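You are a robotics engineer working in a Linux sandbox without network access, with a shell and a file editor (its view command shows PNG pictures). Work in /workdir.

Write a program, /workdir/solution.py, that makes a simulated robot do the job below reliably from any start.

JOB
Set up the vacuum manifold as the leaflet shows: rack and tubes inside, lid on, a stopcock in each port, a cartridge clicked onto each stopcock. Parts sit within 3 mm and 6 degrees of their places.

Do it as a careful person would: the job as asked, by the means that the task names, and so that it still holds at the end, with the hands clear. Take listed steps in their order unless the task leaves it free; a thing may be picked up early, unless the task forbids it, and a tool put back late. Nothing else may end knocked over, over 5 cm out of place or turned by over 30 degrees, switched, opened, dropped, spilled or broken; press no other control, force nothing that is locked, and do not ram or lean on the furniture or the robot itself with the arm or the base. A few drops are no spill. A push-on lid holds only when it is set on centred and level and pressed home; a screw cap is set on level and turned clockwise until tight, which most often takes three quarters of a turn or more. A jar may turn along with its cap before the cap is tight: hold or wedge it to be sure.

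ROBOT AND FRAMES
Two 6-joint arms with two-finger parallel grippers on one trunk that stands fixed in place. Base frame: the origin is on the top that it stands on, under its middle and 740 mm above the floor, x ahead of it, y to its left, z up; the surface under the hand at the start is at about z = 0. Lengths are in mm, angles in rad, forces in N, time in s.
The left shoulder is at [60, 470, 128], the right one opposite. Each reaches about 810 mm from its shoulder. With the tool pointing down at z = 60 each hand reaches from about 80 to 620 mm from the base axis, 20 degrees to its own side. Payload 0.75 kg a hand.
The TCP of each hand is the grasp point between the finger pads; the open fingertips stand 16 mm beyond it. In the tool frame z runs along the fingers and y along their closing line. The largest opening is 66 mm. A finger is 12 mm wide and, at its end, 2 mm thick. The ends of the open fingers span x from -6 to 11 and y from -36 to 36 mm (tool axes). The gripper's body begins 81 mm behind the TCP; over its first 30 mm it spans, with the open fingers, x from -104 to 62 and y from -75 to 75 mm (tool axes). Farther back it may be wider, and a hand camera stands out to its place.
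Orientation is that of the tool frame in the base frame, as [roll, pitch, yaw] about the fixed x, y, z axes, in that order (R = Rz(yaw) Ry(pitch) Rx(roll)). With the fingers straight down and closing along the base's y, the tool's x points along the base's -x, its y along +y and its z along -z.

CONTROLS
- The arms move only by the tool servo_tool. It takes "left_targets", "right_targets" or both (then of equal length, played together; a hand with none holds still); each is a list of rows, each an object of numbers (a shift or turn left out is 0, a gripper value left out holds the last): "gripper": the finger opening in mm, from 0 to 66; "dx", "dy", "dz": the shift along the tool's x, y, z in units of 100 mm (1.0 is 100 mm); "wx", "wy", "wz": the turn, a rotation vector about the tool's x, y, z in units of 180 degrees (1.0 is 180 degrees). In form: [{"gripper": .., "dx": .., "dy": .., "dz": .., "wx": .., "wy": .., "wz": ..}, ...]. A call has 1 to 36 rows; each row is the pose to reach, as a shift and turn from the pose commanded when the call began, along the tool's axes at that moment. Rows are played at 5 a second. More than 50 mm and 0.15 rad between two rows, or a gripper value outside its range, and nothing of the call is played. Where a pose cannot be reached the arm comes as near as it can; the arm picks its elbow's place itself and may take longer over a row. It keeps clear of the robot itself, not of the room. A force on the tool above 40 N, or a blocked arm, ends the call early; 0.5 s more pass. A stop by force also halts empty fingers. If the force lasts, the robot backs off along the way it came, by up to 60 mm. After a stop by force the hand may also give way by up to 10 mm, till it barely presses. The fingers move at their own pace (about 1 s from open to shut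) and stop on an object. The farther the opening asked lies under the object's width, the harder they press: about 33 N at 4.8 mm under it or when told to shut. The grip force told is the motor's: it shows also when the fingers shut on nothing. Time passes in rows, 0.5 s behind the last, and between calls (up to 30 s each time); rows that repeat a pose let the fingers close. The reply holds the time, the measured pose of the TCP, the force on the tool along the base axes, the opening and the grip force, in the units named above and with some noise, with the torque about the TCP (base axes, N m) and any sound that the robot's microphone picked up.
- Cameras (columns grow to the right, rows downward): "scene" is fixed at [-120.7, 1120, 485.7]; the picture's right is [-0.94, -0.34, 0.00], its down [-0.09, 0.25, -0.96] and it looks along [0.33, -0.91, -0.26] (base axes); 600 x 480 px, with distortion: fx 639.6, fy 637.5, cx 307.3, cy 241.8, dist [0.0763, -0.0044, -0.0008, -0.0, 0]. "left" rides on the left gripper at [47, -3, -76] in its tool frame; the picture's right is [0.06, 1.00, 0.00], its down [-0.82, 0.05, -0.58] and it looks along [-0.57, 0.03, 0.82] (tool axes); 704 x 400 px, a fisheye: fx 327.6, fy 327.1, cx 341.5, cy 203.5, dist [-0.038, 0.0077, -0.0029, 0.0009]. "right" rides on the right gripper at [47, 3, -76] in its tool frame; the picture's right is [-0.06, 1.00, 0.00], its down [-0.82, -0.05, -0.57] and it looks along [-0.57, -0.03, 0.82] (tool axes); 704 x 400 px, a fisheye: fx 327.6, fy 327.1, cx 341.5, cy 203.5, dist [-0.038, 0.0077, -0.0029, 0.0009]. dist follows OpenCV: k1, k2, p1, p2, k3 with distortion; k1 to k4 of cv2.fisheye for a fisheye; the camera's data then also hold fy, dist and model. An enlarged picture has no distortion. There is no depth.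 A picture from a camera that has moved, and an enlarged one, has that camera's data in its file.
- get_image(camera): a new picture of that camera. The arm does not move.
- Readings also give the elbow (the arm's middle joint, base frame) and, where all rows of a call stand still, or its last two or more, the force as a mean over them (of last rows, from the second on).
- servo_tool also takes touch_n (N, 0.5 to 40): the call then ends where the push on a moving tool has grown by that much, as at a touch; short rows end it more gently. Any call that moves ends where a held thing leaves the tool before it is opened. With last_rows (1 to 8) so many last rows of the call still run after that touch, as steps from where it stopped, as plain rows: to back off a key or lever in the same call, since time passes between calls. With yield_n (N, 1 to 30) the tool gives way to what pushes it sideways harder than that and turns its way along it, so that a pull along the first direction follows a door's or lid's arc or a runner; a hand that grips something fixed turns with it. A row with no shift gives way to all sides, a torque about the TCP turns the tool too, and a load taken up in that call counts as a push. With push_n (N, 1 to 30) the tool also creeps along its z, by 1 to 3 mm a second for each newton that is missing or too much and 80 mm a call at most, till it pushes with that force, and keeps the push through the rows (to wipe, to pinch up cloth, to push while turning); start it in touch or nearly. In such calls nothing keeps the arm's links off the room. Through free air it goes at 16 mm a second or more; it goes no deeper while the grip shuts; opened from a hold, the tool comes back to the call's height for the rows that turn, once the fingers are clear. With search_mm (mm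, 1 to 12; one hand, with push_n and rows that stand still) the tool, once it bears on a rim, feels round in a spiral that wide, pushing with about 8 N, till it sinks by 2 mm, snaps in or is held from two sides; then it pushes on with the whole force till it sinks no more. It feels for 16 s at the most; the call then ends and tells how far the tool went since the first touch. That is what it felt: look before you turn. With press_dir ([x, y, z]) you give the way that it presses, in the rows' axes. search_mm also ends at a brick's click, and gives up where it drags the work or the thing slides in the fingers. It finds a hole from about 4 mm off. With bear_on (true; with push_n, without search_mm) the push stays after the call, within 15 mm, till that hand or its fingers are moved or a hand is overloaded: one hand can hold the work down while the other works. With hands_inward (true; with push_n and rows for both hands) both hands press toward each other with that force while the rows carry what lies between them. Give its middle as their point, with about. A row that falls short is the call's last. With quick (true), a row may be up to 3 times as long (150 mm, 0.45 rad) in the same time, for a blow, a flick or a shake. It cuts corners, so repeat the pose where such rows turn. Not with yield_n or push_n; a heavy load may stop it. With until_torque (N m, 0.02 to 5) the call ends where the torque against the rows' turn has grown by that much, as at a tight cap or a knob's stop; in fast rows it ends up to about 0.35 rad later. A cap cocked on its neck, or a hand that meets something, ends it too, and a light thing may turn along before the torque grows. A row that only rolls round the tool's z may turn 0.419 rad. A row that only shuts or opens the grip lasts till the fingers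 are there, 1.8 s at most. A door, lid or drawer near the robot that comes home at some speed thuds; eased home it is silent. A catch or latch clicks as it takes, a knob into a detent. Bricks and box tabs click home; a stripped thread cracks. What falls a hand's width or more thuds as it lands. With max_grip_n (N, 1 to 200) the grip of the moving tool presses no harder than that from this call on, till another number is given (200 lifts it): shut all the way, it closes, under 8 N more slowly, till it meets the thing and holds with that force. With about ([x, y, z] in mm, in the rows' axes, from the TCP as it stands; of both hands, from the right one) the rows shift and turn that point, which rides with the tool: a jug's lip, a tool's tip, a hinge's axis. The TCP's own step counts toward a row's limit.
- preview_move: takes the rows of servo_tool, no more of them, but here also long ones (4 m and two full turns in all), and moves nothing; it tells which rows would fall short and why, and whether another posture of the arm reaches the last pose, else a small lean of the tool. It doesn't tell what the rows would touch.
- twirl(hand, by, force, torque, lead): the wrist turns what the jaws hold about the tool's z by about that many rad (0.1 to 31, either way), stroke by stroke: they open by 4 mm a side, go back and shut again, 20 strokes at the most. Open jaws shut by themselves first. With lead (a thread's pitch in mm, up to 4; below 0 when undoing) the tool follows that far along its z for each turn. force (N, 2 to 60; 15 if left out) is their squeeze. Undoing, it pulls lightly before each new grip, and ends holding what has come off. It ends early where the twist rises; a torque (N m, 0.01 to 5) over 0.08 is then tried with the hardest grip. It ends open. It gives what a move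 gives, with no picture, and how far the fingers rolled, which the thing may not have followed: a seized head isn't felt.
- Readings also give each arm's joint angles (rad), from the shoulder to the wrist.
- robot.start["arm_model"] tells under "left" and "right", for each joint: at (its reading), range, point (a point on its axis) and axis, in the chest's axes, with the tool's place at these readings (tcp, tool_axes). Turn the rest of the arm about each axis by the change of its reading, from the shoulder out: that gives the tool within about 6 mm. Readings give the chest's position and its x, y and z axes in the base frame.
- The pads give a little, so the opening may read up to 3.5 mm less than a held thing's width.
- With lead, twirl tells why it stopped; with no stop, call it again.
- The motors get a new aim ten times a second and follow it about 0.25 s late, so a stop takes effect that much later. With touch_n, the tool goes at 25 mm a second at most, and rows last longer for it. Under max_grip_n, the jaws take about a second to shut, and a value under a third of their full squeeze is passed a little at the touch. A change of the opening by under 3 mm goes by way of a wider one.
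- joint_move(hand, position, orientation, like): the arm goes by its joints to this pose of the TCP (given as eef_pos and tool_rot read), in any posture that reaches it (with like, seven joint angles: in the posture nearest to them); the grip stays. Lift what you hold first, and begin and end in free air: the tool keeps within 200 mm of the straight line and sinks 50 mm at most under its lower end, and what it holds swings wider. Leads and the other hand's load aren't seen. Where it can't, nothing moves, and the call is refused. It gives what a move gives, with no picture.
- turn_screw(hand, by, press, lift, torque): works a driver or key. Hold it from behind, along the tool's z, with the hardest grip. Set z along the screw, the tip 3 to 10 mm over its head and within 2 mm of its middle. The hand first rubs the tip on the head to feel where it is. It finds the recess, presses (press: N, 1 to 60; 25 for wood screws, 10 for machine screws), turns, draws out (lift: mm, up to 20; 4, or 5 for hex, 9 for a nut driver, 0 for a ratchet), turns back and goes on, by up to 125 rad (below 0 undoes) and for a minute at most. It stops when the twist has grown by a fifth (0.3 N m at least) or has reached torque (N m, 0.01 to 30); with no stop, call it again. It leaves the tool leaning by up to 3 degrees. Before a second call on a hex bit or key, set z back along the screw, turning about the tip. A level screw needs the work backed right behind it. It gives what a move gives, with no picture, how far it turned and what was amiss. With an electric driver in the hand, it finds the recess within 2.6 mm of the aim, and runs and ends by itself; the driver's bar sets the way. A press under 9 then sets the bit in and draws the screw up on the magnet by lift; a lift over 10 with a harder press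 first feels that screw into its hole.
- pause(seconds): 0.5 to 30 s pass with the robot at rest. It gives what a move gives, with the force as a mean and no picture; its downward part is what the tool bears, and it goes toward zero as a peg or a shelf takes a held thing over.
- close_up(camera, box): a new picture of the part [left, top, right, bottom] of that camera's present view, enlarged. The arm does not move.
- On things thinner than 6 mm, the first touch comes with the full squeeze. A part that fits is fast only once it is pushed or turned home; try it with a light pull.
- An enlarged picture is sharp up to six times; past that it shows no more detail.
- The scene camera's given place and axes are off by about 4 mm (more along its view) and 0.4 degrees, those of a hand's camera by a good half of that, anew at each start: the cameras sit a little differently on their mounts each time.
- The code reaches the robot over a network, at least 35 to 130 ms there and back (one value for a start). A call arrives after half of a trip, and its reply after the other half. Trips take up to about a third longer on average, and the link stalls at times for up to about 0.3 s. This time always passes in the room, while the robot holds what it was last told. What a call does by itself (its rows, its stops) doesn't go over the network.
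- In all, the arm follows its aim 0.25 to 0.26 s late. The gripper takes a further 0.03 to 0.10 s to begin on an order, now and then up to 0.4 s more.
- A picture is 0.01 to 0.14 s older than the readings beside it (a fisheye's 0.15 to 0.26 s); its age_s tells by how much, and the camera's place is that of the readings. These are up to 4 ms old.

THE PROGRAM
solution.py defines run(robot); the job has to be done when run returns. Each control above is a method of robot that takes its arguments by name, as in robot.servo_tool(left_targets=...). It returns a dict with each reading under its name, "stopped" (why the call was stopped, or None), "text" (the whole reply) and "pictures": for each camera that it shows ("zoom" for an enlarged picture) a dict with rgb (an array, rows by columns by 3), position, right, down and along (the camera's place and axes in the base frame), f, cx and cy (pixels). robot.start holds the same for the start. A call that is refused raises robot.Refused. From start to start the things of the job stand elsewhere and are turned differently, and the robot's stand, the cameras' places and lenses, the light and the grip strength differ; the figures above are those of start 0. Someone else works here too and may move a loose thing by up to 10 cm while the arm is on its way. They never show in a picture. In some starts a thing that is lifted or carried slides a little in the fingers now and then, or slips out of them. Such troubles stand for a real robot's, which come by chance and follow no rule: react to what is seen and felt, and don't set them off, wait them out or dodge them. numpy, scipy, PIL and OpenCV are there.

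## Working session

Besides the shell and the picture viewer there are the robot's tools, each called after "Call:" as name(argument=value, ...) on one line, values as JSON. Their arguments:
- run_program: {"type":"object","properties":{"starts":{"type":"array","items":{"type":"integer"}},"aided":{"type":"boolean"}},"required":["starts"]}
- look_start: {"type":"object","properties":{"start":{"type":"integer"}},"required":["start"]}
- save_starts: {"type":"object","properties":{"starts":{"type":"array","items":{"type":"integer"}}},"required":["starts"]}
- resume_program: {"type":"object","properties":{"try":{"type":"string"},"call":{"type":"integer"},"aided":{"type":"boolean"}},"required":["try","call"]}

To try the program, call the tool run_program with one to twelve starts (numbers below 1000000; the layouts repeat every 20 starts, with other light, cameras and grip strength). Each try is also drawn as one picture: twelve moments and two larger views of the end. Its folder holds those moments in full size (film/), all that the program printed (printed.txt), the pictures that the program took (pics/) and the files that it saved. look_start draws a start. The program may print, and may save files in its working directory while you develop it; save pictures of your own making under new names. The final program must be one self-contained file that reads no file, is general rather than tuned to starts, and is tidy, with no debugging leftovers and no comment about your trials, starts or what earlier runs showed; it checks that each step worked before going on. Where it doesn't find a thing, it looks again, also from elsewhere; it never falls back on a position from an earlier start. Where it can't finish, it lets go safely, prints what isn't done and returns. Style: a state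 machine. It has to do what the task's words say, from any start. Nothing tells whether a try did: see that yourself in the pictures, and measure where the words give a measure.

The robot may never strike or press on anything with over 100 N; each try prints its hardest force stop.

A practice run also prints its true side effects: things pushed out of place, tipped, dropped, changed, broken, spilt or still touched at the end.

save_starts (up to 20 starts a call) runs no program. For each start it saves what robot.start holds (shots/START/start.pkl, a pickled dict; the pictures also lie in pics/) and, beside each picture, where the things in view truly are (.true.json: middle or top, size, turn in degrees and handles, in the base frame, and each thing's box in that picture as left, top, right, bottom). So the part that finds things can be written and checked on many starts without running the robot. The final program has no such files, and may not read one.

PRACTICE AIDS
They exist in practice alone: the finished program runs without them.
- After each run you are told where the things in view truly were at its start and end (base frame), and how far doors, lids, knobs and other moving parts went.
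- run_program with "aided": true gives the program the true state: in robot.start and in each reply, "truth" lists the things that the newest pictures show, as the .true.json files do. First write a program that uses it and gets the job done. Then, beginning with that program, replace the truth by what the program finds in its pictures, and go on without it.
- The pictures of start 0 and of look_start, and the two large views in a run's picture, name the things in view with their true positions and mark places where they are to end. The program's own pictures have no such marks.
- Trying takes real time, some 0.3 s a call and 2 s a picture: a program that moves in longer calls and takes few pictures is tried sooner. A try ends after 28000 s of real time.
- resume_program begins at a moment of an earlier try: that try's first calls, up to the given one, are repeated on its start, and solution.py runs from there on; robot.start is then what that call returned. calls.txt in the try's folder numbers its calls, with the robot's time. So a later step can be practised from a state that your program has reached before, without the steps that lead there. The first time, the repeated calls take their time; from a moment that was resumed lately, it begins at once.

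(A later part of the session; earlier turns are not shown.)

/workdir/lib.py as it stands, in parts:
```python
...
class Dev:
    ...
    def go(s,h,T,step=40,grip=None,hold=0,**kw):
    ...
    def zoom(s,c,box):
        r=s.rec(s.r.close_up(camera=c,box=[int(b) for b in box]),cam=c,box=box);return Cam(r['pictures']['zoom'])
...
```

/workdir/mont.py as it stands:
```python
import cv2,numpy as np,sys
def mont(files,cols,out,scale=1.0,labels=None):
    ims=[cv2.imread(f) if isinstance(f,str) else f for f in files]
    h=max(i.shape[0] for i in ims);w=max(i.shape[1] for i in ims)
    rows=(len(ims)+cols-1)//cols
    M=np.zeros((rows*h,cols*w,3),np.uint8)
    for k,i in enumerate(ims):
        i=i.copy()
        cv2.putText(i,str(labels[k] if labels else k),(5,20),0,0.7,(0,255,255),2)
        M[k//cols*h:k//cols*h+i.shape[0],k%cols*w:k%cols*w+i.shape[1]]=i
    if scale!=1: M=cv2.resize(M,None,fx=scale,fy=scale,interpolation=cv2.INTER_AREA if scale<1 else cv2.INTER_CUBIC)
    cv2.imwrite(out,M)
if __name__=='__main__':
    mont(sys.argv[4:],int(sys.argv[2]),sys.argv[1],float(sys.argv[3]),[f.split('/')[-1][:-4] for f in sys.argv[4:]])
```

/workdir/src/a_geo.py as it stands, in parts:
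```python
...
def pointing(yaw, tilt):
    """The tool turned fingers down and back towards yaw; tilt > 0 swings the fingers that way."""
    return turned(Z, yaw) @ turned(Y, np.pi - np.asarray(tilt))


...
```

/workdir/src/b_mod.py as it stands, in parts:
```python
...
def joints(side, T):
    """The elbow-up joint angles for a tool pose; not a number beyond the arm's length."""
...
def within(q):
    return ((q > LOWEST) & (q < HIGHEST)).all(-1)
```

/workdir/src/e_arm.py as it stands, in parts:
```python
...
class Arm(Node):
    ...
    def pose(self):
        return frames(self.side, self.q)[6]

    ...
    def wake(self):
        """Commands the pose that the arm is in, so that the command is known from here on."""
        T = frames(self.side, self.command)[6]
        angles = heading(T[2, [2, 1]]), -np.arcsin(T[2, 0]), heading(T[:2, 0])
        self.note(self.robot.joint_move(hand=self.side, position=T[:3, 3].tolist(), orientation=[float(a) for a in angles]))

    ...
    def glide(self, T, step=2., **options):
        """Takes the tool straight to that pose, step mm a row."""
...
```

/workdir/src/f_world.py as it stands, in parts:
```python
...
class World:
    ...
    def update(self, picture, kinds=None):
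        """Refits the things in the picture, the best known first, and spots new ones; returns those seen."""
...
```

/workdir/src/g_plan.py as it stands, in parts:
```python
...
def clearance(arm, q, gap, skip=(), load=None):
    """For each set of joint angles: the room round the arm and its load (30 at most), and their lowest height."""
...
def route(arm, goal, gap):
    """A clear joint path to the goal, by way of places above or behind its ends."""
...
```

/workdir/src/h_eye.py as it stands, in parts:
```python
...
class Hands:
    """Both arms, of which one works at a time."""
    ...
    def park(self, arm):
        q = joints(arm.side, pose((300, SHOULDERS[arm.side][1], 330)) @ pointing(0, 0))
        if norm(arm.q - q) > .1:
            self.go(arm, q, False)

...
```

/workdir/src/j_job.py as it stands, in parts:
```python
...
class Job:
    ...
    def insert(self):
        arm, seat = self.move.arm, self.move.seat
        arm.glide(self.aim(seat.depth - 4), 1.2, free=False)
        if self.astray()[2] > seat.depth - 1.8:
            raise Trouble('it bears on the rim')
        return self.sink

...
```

View /workdir/v/a.png

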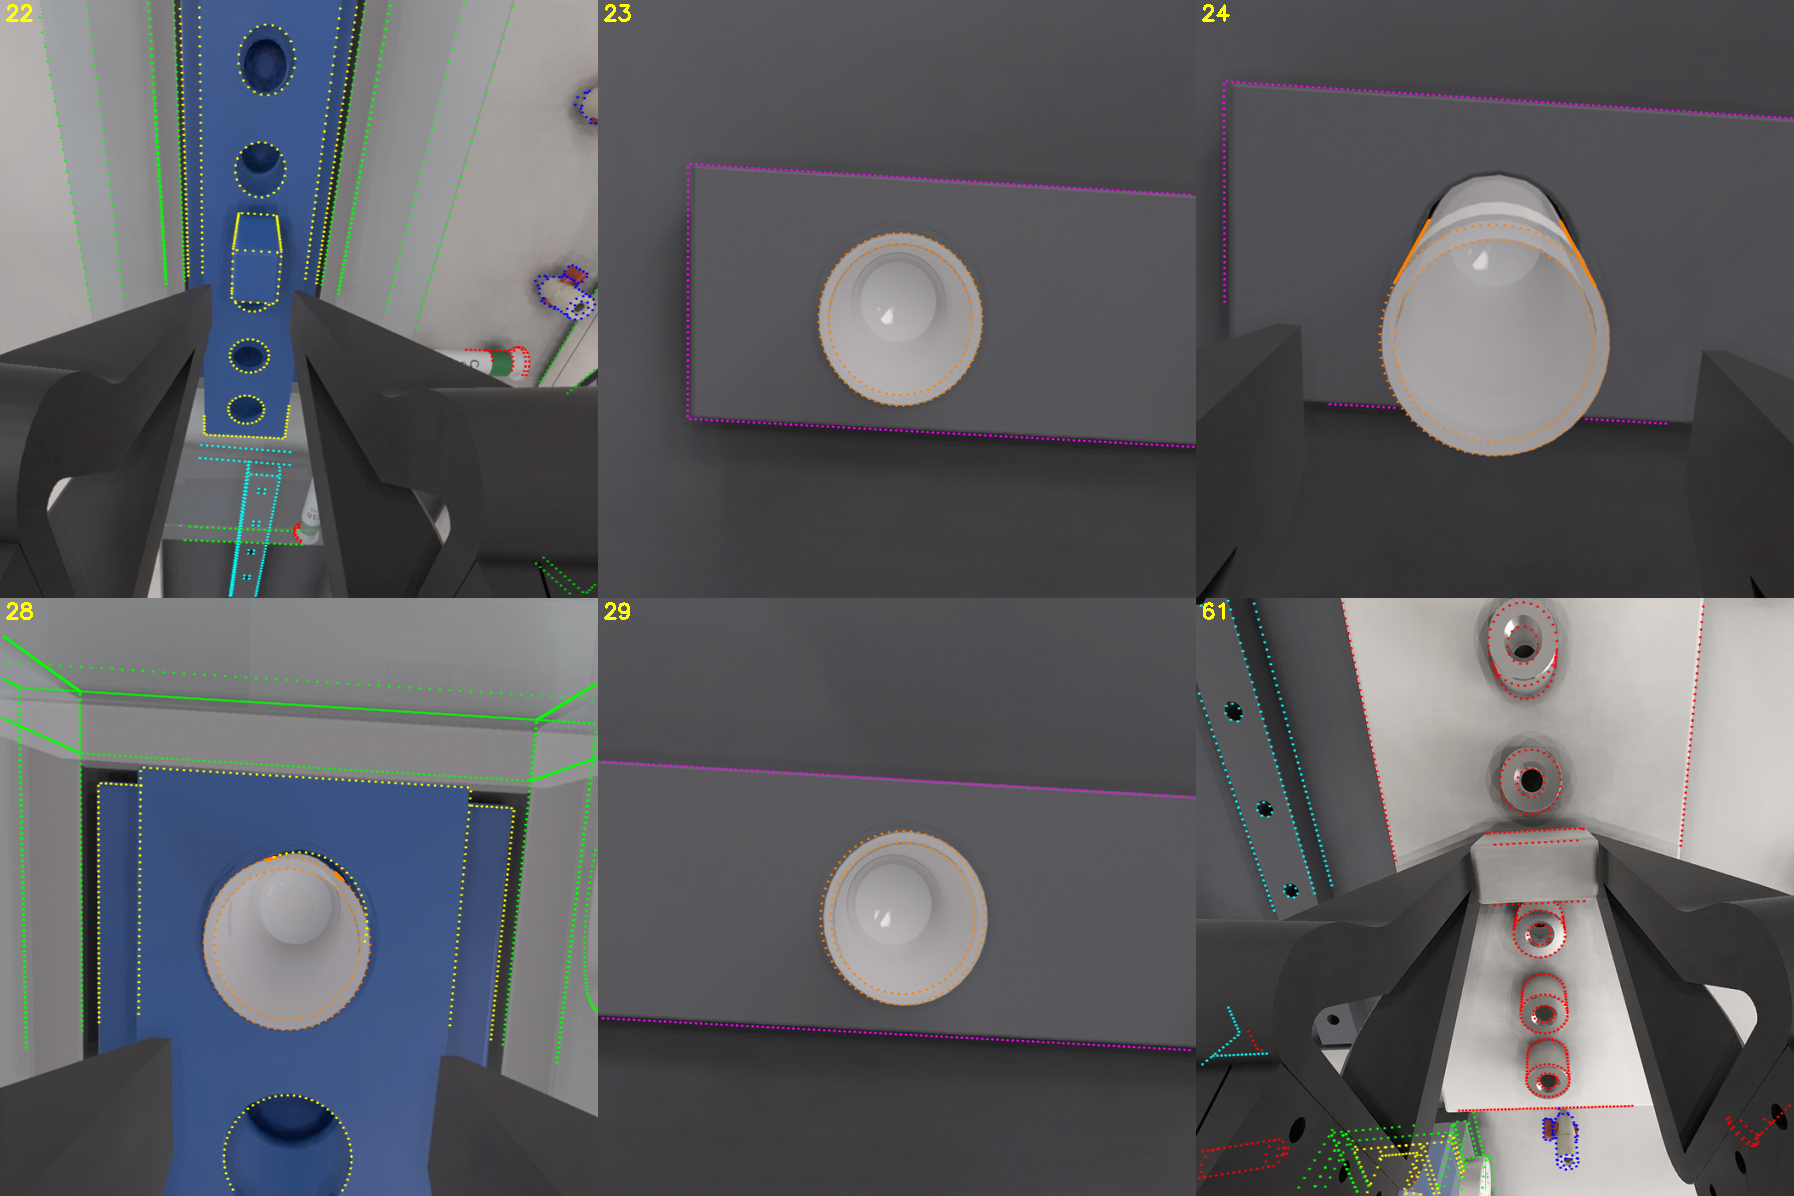

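```bash
cd /workdir; cat > solution.py <<'E'
import sys; sys.path.insert(0,'/workdir')
from harness import *
def run(robot):
    h=Hands(robot);D=[];rg=np.random.default_rng(int(os.getcwd().split('start')[1]))
    for a in h.arms: a.wake();h.park(a)
    a=h.arms[1];h.world.clutter=150
    _play=a.play
    def play(commands,*x,**k):
        r0=a.reading;c0=a.command;_play(commands,*x,**k);D.append(dict(r0=r0,c0=c0,C=np.array(commands),r=a.reading,force=a.force))
    a.play=play
    for _ in range(7):
        while True:
            T=pose((rg.uniform(150,400),rg.uniform(-420,-130),rg.uniform(190,240)))@pointing(rg.uniform(-3,3),rg.uniform(-50,10)*DEG);q=joints('right',T)
            if within(q) and within(q+.1) and within(q-.1) and (clearance(a,q[None],66)[0]>(29,160)).all() and route(a,q,66): break
        h.go(a,q);D[-1].update(goal=q,fast=1)
        for k in range(9):
            d=rg.normal(size=3)*(1,1,1)*rg.choice([.7,2,8]);G=pose(d)@a.pose if k%3 else pose((0,0,rg.choice([-12,12])))@T
            a.glide(G,rg.choice([1.5,3]));D[-1].update(goal=joints('right',G),fast=0)
    pickle.dump(D,open('D.pkl','wb'))
E
python3 - <<'E'
from dv import *
fs=sorted(glob.glob('runs/020_start80/pics/*zoom.png'))
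a=cv2.imread(fs[60]);b=cv2.imread(fs[61]);c=cv2.imread(fs[59])
cv2.imwrite('v/a.png',np.hstack([cv2.resize(x[:430,150:560],None,fx=1.55,fy=1.55,interpolation=cv2.INTER_CUBIC) for x in (c,a,b)]))
E
```

```text
(no output)
```

Call:
run_program(starts=[82,87], aided=true)

```text
start 82: the program ran to its end; ended at 210 s after 73 calls; force stops 0; side effects: none; picture: runs/021_start82/film.png
truly, at the start (base frame, mm): vacuum tank middle [190.0, -66.0, 61.0], turned -174.0 degrees; collection rack middle [250.0, 270.0, 52.0], turned -90.0 degrees; collection tube middle [365.0, 332.0, 49.0], turned -90.0 degrees; collection tube middle [365.0, 270.0, 49.0], turned -90.0 degrees; collection tube middle [365.0, 208.0, 49.0], turned -90.0 degrees; collection tube middle [450.0, 332.0, 49.0], turned -90.0 degrees; collection tube middle [450.0, 270.0, 49.0], turned -90.0 degrees; collection tube middle [450.0, 208.0, 49.0], turned -90.0 degrees; manifold lid middle [245.0, -280.0, 24.0], turned -90.0 degrees; stopcock middle [482.0, -42.0, 19.0], turned 29.0 degrees; stopcock middle [420.0, -30.0, 19.0], turned 145.0 degrees; stopcock middle [138.0, -303.0, 5.0], turned -85.0 degrees; stopcock middle [131.0, -284.0, 19.0], turned 72.0 degrees; stopcock middle [332.0, -249.0, 23.0], turned -17.0 degrees; stopcock middle [447.0, -467.0, 19.0], turned 56.0 degrees; extraction cartridge middle [416.0, 39.0, 9.0], turned -5.0 degrees
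truly, at the end (base frame, mm): vacuum tank middle [190.0, -66.0, 61.0], turned -174.0 degrees; collection rack middle [250.0, 270.0, 52.0], turned -90.0 degrees; collection tube middle [365.0, 332.0, 49.0], turned -90.0 degrees; collection tube middle [365.0, 270.0, 49.0], turned -90.0 degrees; collection tube middle [365.0, 208.0, 49.0], turned -90.0 degrees; collection tube middle [450.0, 332.0, 49.0], turned -90.0 degrees; collection tube middle [450.0, 270.0, 49.0], turned -90.0 degrees; collection tube middle [450.0, 208.0, 49.0], turned -90.0 degrees; manifold lid middle [245.0, -280.0, 24.0], turned -90.0 degrees; stopcock middle [482.0, -42.0, 19.0], turned 29.0 degrees; stopcock middle [420.0, -30.0, 19.0], turned 145.0 degrees; stopcock middle [138.0, -303.0, 5.0], turned -85.0 degrees; stopcock middle [131.0, -284.0, 19.0], turned 72.0 degrees; stopcock middle [332.0, -249.0, 23.0], turned -17.0 degrees; stopcock middle [447.0, -467.0, 19.0], turned 56.0 degrees; extraction cartridge middle [416.0, 39.0, 9.0], turned -5.0 degrees

start 87: the program ran to its end; ended at 211 s after 74 calls; force stops 0; side effects: none; picture: runs/021_start87/film.png
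truly, at the start (base frame, mm): vacuum tank middle [226.0, 6.0, 61.0], turned -60.0 degrees; collection rack middle [252.0, 269.0, 52.0], turned -90.0 degrees; collection tube middle [366.0, 332.0, 49.0], turned -90.0 degrees; collection tube middle [367.0, 270.0, 49.0], turned -90.0 degrees; collection tube middle [368.0, 208.0, 49.0], turned -90.0 degrees; collection tube middle [451.0, 333.0, 49.0], turned -90.0 degrees; collection tube middle [452.0, 271.0, 49.0], turned -90.0 degrees; collection tube middle [453.0, 209.0, 49.0], turned -90.0 degrees; manifold lid middle [245.0, -280.0, 24.0], turned -90.0 degrees; stopcock middle [475.0, 100.0, 19.0], turned 99.0 degrees; stopcock middle [546.0, -429.0, 19.0], turned -5.0 degrees; stopcock middle [491.0, -128.0, 19.0], turned 94.0 degrees; stopcock middle [418.0, -149.0, 12.0], turned 76.0 degrees; stopcock middle [368.0, -68.0, 19.0], turned -55.0 degrees; stopcock middle [498.0, -240.0, 23.0], turned 28.0 degrees; extraction cartridge middle [461.0, -59.0, 9.0], turned 69.0 degrees
truly, at the end (base frame, mm): vacuum tank middle [226.0, 6.0, 61.0], turned -60.0 degrees; collection rack middle [252.0, 269.0, 52.0], turned -90.0 degrees; collection tube middle [366.0, 332.0, 49.0], turned -90.0 degrees; collection tube middle [367.0, 270.0, 49.0], turned -90.0 degrees; collection tube middle [368.0, 208.0, 49.0], turned -90.0 degrees; collection tube middle [451.0, 333.0, 49.0], turned -90.0 degrees; collection tube middle [452.0, 271.0, 49.0], turned -90.0 degrees; collection tube middle [453.0, 209.0, 49.0], turned -90.0 degrees; manifold lid middle [245.0, -280.0, 24.0], turned -90.0 degrees; stopcock middle [475.0, 100.0, 19.0], turned 99.0 degrees; stopcock middle [546.0, -429.0, 19.0], turned -5.0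 degrees; stopcock middle [491.0, -128.0, 19.0], turned 94.0 degrees; stopcock middle [418.0, -149.0, 12.0], turned 76.0 degrees; stopcock middle [368.0, -68.0, 19.0], turned -55.0 degrees; stopcock middle [498.0, -240.0, 23.0], turned 28.0 degrees; extraction cartridge middle [461.0, -59.0, 9.0], turned 69.0 degrees
```

View /workdir/v/a.png

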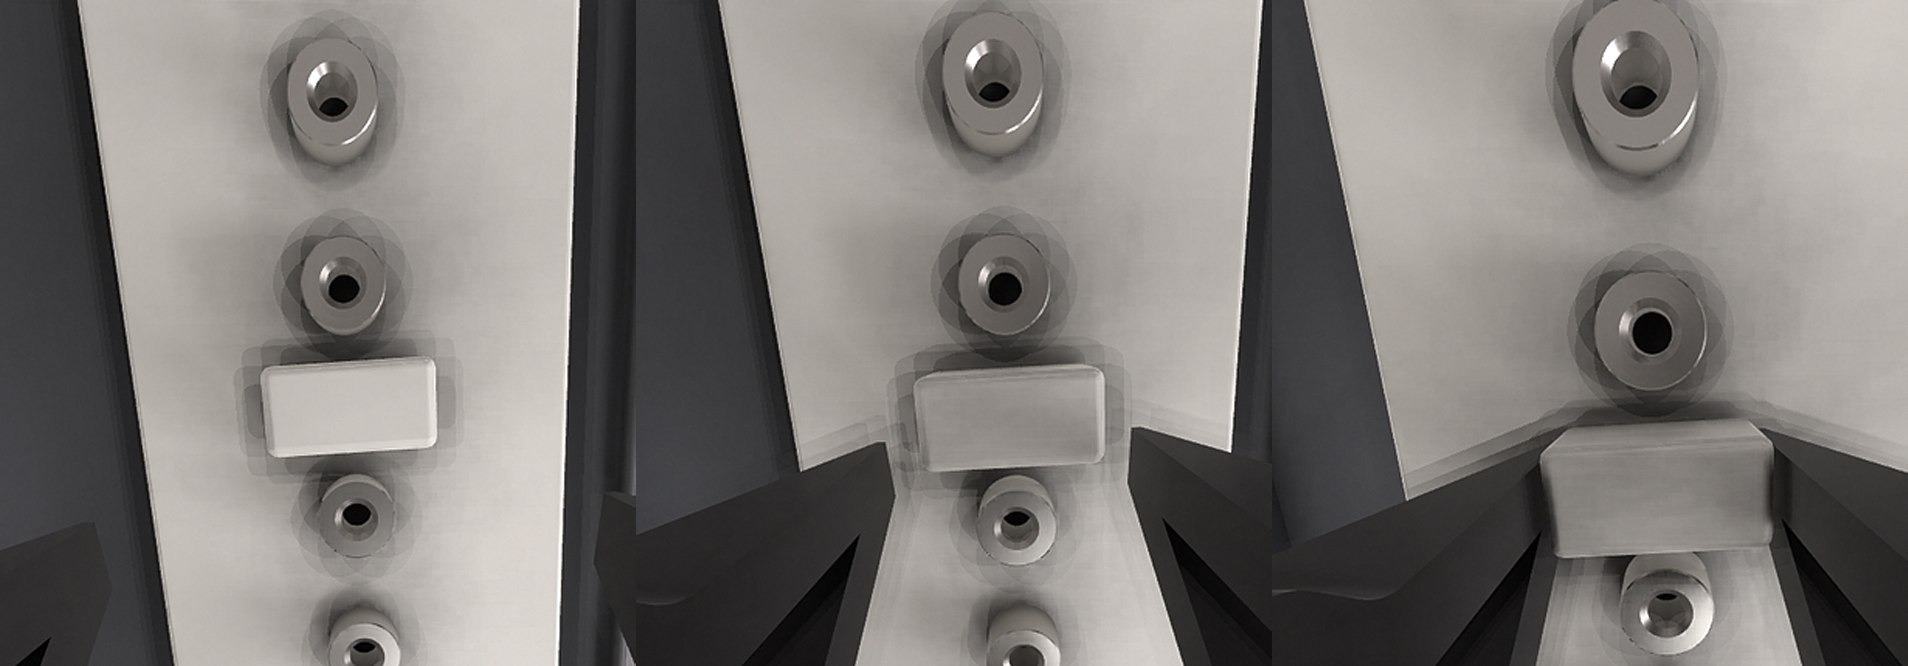

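```bash
cd /workdir; ls; wc -l src/*.py; cat src/a_geo.py src/b_mod.py
```

```text
__pycache__
alltrue.py
an1.py
an2.py
an3.py
an4.py
an5.py
an6.py
an7.py
an8.py
an9.py
bun.py
calib1.pkl
dv.py
harness.py
lib.py
meas.py
mont.py
orth.py
pics
runs
see.py
shots
solution.py
src
start0
sub.py
t1.py
t2.py
t3.py
t4.py
t5.py
t6.py
t7.py
t8.py
v
vis.py
  218 src/a_geo.py
  113 src/b_mod.py
  158 src/c_vis.py
   94 src/d_filter.py
  149 src/e_arm.py
  252 src/f_world.py
   90 src/g_plan.py
   68 src/h_eye.py
  135 src/i_grasp.py
  187 src/j_job.py
 1464 total
"""Sets up the vacuum manifold: rack, tubes, lid, stopcocks, cartridges, in that order.

Things are found by fitting the edges of simple solid models to hand-camera close-ups. One Kalman
filter holds their poses together with the arms' joint errors and the cameras' mounting errors.
A state machine (class Job) takes each part through look, grasp, carry, align, insert and check.
Lengths are in mm, angles in rad, forces in N.
"""
import itertools
from collections import Counter, namedtuple
from functools import lru_cache

import cv2
import numpy as np

DEG = np.pi / 180
X, Y, Z = np.eye(3)
RANDOM = np.random.default_rng(0)


class Trouble(Exception):
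    """A step did not work."""


# ---------------------------------------------------------------- poses (single or stacked)

def norm(v):
    return np.linalg.norm(v, axis=-1)


def unit(v):
    v = np.asarray(v, float)
    return v / (norm(v)[..., None] + 1e-12)


def skew(v):
    return np.cross(np.eye(3), np.asarray(v, float)[..., None, :])


def pose(shift=(0, 0, 0), turn=(0, 0, 0)):
    """The pose with this origin and rotation vector."""
    shift, turn = np.broadcast_arrays(np.asarray(shift, float), np.asarray(turn, float))
    angle, k = norm(turn)[..., None, None], skew(unit(turn))
    T = np.zeros(shift.shape[:-1] + (4, 4))
    T[..., :3, :3] = np.eye(3) + np.sin(angle) * k + (1 - np.cos(angle)) * k @ k
    T[..., :3, 3], T[..., 3, 3] = shift, 1
    return T


def turned(axis, angle):
    return pose(turn=np.multiply.outer(angle, axis))


def inverse(T):
    return np.linalg.inv(T)


def carry(T, points):
    return np.asarray(points, float) @ np.swapaxes(T[..., :3, :3], -1, -2) + T[..., None, :3, 3]


def place(T, point):
    return T[..., :3, :3] @ np.asarray(point, float) + T[..., :3, 3]


def nudged(T, step):
    """T shifted by step[:3] and turned about its own origin by step[3:], both in the outer axes."""
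    step = np.asarray(step, float)
    out = pose(turn=step[..., 3:]) @ T
    out[..., :3, 3] = T[..., :3, 3] + step[..., :3]
    return out


def between(A, B):
    """The step that nudges A to B."""
    return np.r_[B[:3, 3] - A[:3, 3], cv2.Rodrigues(B[:3, :3] @ A[:3, :3].T)[0].ravel()]


def scatter(S, shape):
    return RANDOM.multivariate_normal(np.zeros(6), S, shape, check_valid='ignore')


def heading(v):
    return np.arctan2(v[..., 1], v[..., 0])


def grid(*axes):
    return np.array(list(itertools.product(*axes)), float)


def pointing(yaw, tilt):
    """The tool turned fingers down and back towards yaw; tilt > 0 swings the fingers that way."""
    return turned(Z, yaw) @ turned(Y, np.pi - np.asarray(tilt))


# ---------------------------------------------------------------- solids

PAINT = {  # brightness, red - green, yellow - blue: against the table top
    'white': (.25, 0, 0), 'pale': (-.1, 0, 0), 'grey': (-.35, 0, 0), 'dark': (-1, 0, 0), 'hole': (-1.5, 0, 0),
    'blue': (-.4, -.25, -.5), 'green': (-.5, -.45, .1), 'red': (-.4, .65, .37), 'cream': (0, .1, .25),
    'brass': (-.2, .25, .6)}


class Block:
    """A box in the frame `on`; with top = (x0, y0, x1, y1) it tapers to that rectangle."""

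    def __init__(self, low, high, paint='dark', creases=True, top=None, on=np.eye(4)):
        self.paint, self.creases = paint, creases
        ends = [(low[0], low[1], high[0], high[1]), top or (low[0], low[1], high[0], high[1])]
        c = carry(on, [[[(ends[k][2 * i], ends[k][2 * j + 1], (low[2], high[2])[k]) for k in (0, 1)]
                        for j in (0, 1)] for i in (0, 1)])
        self.corners, self.size = c.reshape(-1, 3), max(np.subtract(high, low))
        faces = [np.take(c, side, axis) for axis in range(3) for side in (0, 1)]
        normals = unit([np.cross(f[1, 0] - f[0, 0], f[0, 1] - f[0, 0]) for f in faces])
        middles = np.array([f.mean((0, 1)) for f in faces])
        self.normals = normals * np.sign(((middles - self.corners.mean(0)) * normals).sum(1))[:, None]
        self.levels = (middles * self.normals).sum(1)
        self.rims = [(np.take(np.take(c, j, b), i, a), 2 * a + i, 2 * b + j)
                     for a, b in ((0, 1), (0, 2), (1, 2)) for i in (0, 1) for j in (0, 1)]

    def edges(self, eye, step):
        """Runs of (points, tangents, outward directions) on the edges that face the eye."""
        facing = self.normals @ eye > self.levels
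        for (a, b), f, g in self.rims:
            if self.paint == 'glass' or facing[f] != facing[g] or (facing[f] and self.creases):
                n = int(norm(b - a) / step + .7)
                along = (np.arange(n)[:, None] + .5) / max(n, 1)
                yield a + along * (b - a), unit(b - a) + 0 * along, self.normals[f] + self.normals[g] + 0 * along

    def hit(self, eye, rays, shrink):
        """Where eye + t * ray enters the solid."""
        slope = self.normals @ rays.T + 1e-12
        t = (self.levels - shrink - self.normals @ eye)[:, None] / slope
        enter, leave = np.where(slope < 0, t, -np.inf).max(0), np.where(slope > 0, t, np.inf).min(0)
        return np.where((enter < leave) & (leave > 0), enter, np.inf)

    def distance(self, points):
        out = self.normals @ points.T - self.levels[:, None]
        out = np.maximum(out[0::2], out[1::2])
        return np.sqrt((np.maximum(out, 0) ** 2).sum(0)) + np.minimum(out.max(0), 0)


class Rod:
    """A cylinder from a to b; ends tells which of its two circles show as edges."""

    def __init__(self, a, b, radius, paint='dark', ends=(True, True)):
        self.a, self.b, self.radius, self.paint, self.ends = np.array(a, float), np.array(b, float), radius, paint, ends
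        self.length, self.axis = norm(self.b - self.a), unit(self.b - self.a)
        u = unit(np.cross(self.axis, Y if abs(self.axis[1]) < .9 else X))
        self.across = np.array([u, np.cross(self.axis, u)])
        self.corners = np.concatenate([end + radius * self.ring(8) for end in (self.a, self.b)])

    def ring(self, n):
        angle = (np.arange(n) + .5) * 2 * np.pi / n
        return np.c_[np.cos(angle), np.sin(angle)] @ self.across

    def edges(self, eye, step):
        ring, flat = self.ring(max(int(2 * np.pi * self.radius / step), 4)), self.length < .1
        for end, out, shows in zip((self.a, self.b), (-self.axis, self.axis), self.ends):
            if shows:
                seen = ring[((ring @ (eye - end) > self.radius) & (not flat)) | (out @ (eye - end) > 0)]
                yield end + self.radius * seen, np.cross(self.axis, seen), seen + out * (not flat)
        aside = (eye - self.a) @ self.across.T @ self.across
        if not flat and norm(aside) > self.radius:
            n, cos = int(self.length / step + .7), self.radius / norm(aside)
            along = (np.arange(n)[:, None] + .5) / max(n, 1)
            for side in (-1, 1):
                out = unit(aside) * cos + side * np.cross(self.axis, unit(aside)) * np.sqrt(1 - cos * cos)
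                yield self.a + self.radius * out + along * (self.b - self.a), self.axis + 0 * along, out + 0 * along

    def hit(self, eye, rays, shrink):
        start, aside, slope = self.across @ (eye - self.a), rays @ self.across.T, rays @ self.axis + 1e-12
        a, b = (aside * aside).sum(1) + 1e-12, aside @ start
        square = b * b - a * (start @ start - (self.radius - shrink) ** 2)
        root, inset = np.sqrt(np.maximum(square, 0)), min(shrink, self.length / 3)
        caps = (np.array([[inset], [self.length - inset]]) - self.axis @ (eye - self.a)) / slope
        enter, leave = np.maximum((-b - root) / a, caps.min(0)), np.minimum((-b + root) / a, caps.max(0))
        return np.where((square > 0) & (enter < leave) & (leave > 0), enter, np.inf)

    def distance(self, points):
        u, v, w = np.r_[self.across, [self.axis]] @ (points - self.a).T
        out, past = np.hypot(u, v) - self.radius, np.abs(w - self.length / 2) - self.length / 2
        return np.hypot(np.maximum(out, 0), np.maximum(past, 0)) + np.minimum(np.maximum(out, past), 0)


def slab(x, y, z0, z1, paint='dark', creases=True, at=(0, 0)):
    return Block((at[0] - x, at[1] - y, z0), (at[0] + x, at[1] + y, z1), paint, creases)


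def post(radius, z0, z1, paint='dark', ends=(True, True), at=(0, 0)):
    return Rod((*at, z0), (*at, z1), radius, paint, ends)


def disc(radius, z, paint='hole', at=(0, 0)):
    return post(radius, z - .02, z + .04, paint, (False, True), at)


def first_hit(solids, eye, points, shrink=0.):
    """How far along each sight line to the points the first opaque solid comes."""
    return np.min([s.hit(eye, points - eye, shrink) for s in solids if s.paint != 'glass'], 0)


def shade(solids, eye, points):
    """The colour along each sight line, paler for each pane of glass in front."""
    t, glass = np.array([s.hit(eye, points - eye, 0) for s in solids]), np.array([s.paint == 'glass' for s in solids])
    first, paints = t[~glass].min(0), np.array([PAINT[s.paint] for s in solids if s.paint != 'glass'])
    return paints[t[~glass].argmin(0)] * (np.isfinite(first) * .55 ** (t[glass] < first).sum(0))[:, None]


def outline(solids, eye, step):
    """Visible edge points with their tangents, outward directions and the colour step going inward."""
    points, tangents, out = (np.concatenate(column) for column in zip(*(run for s in solids for run in s.edges(eye, step))))
    side = unit(np.cross(tangents, points - eye))
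    side *= np.where((side * out).sum(1) < 0, -1, 1)[:, None]
    seen = first_hit(solids, eye, points, .1) > 1 - .15 / norm(points - eye)
    points, tangents, side = points[seen], tangents[seen], side[seen]
    contrast = np.subtract(*np.split(shade(solids, eye, np.r_[points - .3 * side, points + .3 * side]), 2))
    contrast[norm(contrast[:, 1:]) > .2, 0] = 0
    return points, tangents, side, contrast


# ---------------------------------------------------------------- the things (origins at bottom centre)

SLOTS = (-82, -52, -22, 22, 52, 82)
OPEN = 66
BARS = (18.5, 103.5)
LEAN = turned(X, 60 * DEG)  # the leaflet's


def tray(*bars):
    rims = [slab(2.5, 122, 3, 11, 'dark', False, (x, 0)) for x in (-162, 162)]
    rims += [slab(159.5, 2.5, 3, 11, 'dark', False, (0, y)) for y in (-119.5, 119.5)]
    return [slab(161, 118.5, 0, 4, 'dark', False), *rims, *bars]


def printed(left, bottom, width, height, paint, slant=0., depths=(0, .5)):
    """A patch on the leaflet."""
    shear = np.eye(4)
    shear[1, 0] = slant
    return Block((0, 0, depths[0]), (width, height, depths[1]), paint, False, on=LEAN @ pose((left, bottom, 0)) @ shear)


SHAPES = {
    'tank': [slab(112, 46, 3, 14.5, 'dark', False), slab(108, 42, 0, 3, 'dark', False),
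             *(slab(112, 4.8, 14.5, 121, 'glass', at=(0, y)) for y in (-41.1, 41.1)),
             *(slab(4.5, 36.3, 14.5, 121, 'glass', at=(x, 0)) for x in (-107.5, 107.5)),
             Rod((-86.4, -46, 30), (-86.4, -52, 30), 6.8, 'brass'), Rod((-86.4, -52, 30), (-86.4, -66, 30), 3.3, 'brass'),
             Rod((86, -46, 39.5), (86, -58, 39.5), 16, 'white'), Block((-42, -46.3, 4.5), (42, -46, 13), 'white', False)],
    'rack': [slab(99, 33, 0, 4, 'blue'), slab(99, 13.6, 4, 9.5, 'blue'), slab(99, 20, 50, 55, 'blue'),
             *(slab(2, 11.2, 9.5, 50, 'blue', at=(x, 0)) for x in (-97, 0, 97)), slab(7.8, 6.8, 55, 96, 'blue'),
             *(disc(8.5, z, 'blue', (x, 0)) for x in SLOTS for z in (9.5, 55))],
    'tube': [post(8, 0, 90, 'white'), disc(7, 90, 'white')],
    'lid': [slab(101, 35, 0, 8.5, 'white', False), slab(112, 46, 8.5, 17, 'white'), slab(8, 15, 17, 40, 'white'),
            *(post(8, 17, 29.6, 'grey', at=(x, 0)) for x in SLOTS), *(disc(3.6, 29.6, 'grey', (x, 0)) for x in SLOTS)],
    'stopcock': [post(2.9, 0, 11, 'cream', (True, False)), post(6.2, 11, 36.9, 'cream'), disc(3.6, 36.9, 'pale'),
                 Rod((0, 7.4, 18), (0, -8.4, 18), 4, 'red'), Block((-1.4, -13.8, 12), (1.4, -8.4, 23.9), 'red', False)],
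    'cartridge': [post(2.15, 0, 8, 'white', (True, False)), post(7.8, 8, 54, 'white', (True, False)),
                  post(7.82, 54, 66, 'green'), post(7.8, 66, 72, 'white', (False, False)), post(10, 72, 74, 'white')],
    'tube tray': tray(*(slab(16.2, 90, 4, 35, at=(x, 0)) for x in BARS)),
    'parts tray': tray(slab(11.3, 112, 4, 18, at=(BARS[0], 0)), slab(13.5, 112, 4, 32, at=(BARS[1], 0)),
                       *(disc(r, z, 'hole', (x, y)) for r, z, x in zip((3.2, 8.2), (18, 32), BARS) for y in range(-95, 96, 38))),
    'leaflet': [printed(-210, 1, 420, 302, 'white', 0, (-3, 0)), printed(-198, 279, 268, 19, 'pale'), printed(109, 50, 92, 39, 'pale'),
                *(printed(x, y, 11, 22, 'dark') for x, y in ((-201, 249), (-97, 249), (6, 249), (109, 249), (-200, 114), (-97, 114))),
                *(printed(*patch, -.25) for patch in ((-198, 172, 93, 61, 'grey'), (-95, 172, 93, 61, 'pale'), (8, 172, 93, 61, 'pale'),
                                                      (111, 168, 93, 75, 'pale'), (-196, 31, 91, 60, 'pale'),
                                                      (-85, 27, 73, 48, 'pale'), (7, 38, 92, 62, 'grey')))],
}
POLE = [post(50, 0, 115), Rod((-10, 0, 110), (-298, 0, 1000), 26)]


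@lru_cache(None)
def bounds(kind):
    corners = np.concatenate([solid.corners for solid in SHAPES[kind]])
    return Block(corners.min(0), corners.max(0))


def fingers(gap, length, base, tip):
    """Both fingers in the tool frame, from their sections (x0, y0, x1, y1) beyond the jaw's face."""
    def section(corners, side):
        y0, y1 = sorted(side * (gap / 2 + y) for y in corners[1::2])
        return corners[0], y0, corners[2], y1
    return [Block((*section(base, side)[:2], 16 - length), (*section(base, side)[2:], 16), 'dark', False, section(tip, side))
            for side in (-1, 1)]


SHAPES['fingertips'] = fingers(OPEN, 20, (-9, 1.8, 11.7, 11.5), (-1.5, -.1, 8.4, 1.5))


def jaws(gap):
    """All of the hand that its camera has in view."""
    return fingers(gap, 62, (-26, 3.5, 22, 27), (-2, 0, 8.5, 2))


# ---------------------------------------------------------------- an arm's kinematics (single or stacked)

SHOULDERS = {'left': (60, 470, 128), 'right': (60, -470, 128)}
LINKS = ((0, 0, 0), (0, 0, 0), (60, 0, 300), (0, 0, 300), (0, 0, 0), (0, 0, 0))
AXES = np.array([Z, Y, Y, Z, Y, Z])
HAND = 199.7
LOWEST = np.array([-2.9, -1.7, .25, -2.9, .25, -2.9])
HIGHEST = np.array([2.9, 1.15, 2.7, 2.9, 2.15, 2.9])


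def frames(side, q):
    """The frame behind each joint, and last the tool's."""
    T, out = pose(SHOULDERS[side]), []
    for i, (link, axis) in enumerate(zip(LINKS, AXES)):
        T = T @ pose(link, np.multiply.outer(q[..., i], axis))
        out.append(T)
    return np.array(out + [T @ pose(HAND * Z)])


def jacobian(side, q):
    F = frames(side, q)
    axes = np.einsum('nij,nj->ni', F[:6, :3, :3], AXES)
    return np.c_[np.cross(axes, F[6, :3, 3] - F[:6, :3, 3]), axes].T


def joints(side, T):
    """The elbow-up joint angles for a tool pose; not a number beyond the arm's length."""
    wrist = place(T, -HAND * Z) - SHOULDERS[side]
    upper, fore, bend = norm(LINKS[2]), norm(LINKS[3]), np.arctan2(LINKS[2][0], LINKS[2][2])
    cos = (norm(wrist) ** 2 - upper ** 2 - fore ** 2) / (2 * upper * fore)
    elbow = np.arccos(np.where(np.abs(cos) < 1, cos, np.nan))
    lean = np.arctan2(norm(wrist[..., :2]), wrist[..., 2]) - np.arctan2(fore * np.sin(elbow), upper + fore * cos)
    M = turned(Y, -lean - elbow) @ turned(Z, -heading(wrist)) @ T
    return np.stack([heading(wrist), lean - bend, elbow + bend, heading(M[..., 2]),
                     np.arccos(np.clip(M[..., 2, 2], -1, 1)), np.arctan2(M[..., 2, 1], -M[..., 2, 0])], -1)


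def within(q):
    return ((q > LOWEST) & (q < HIGHEST)).all(-1)
```

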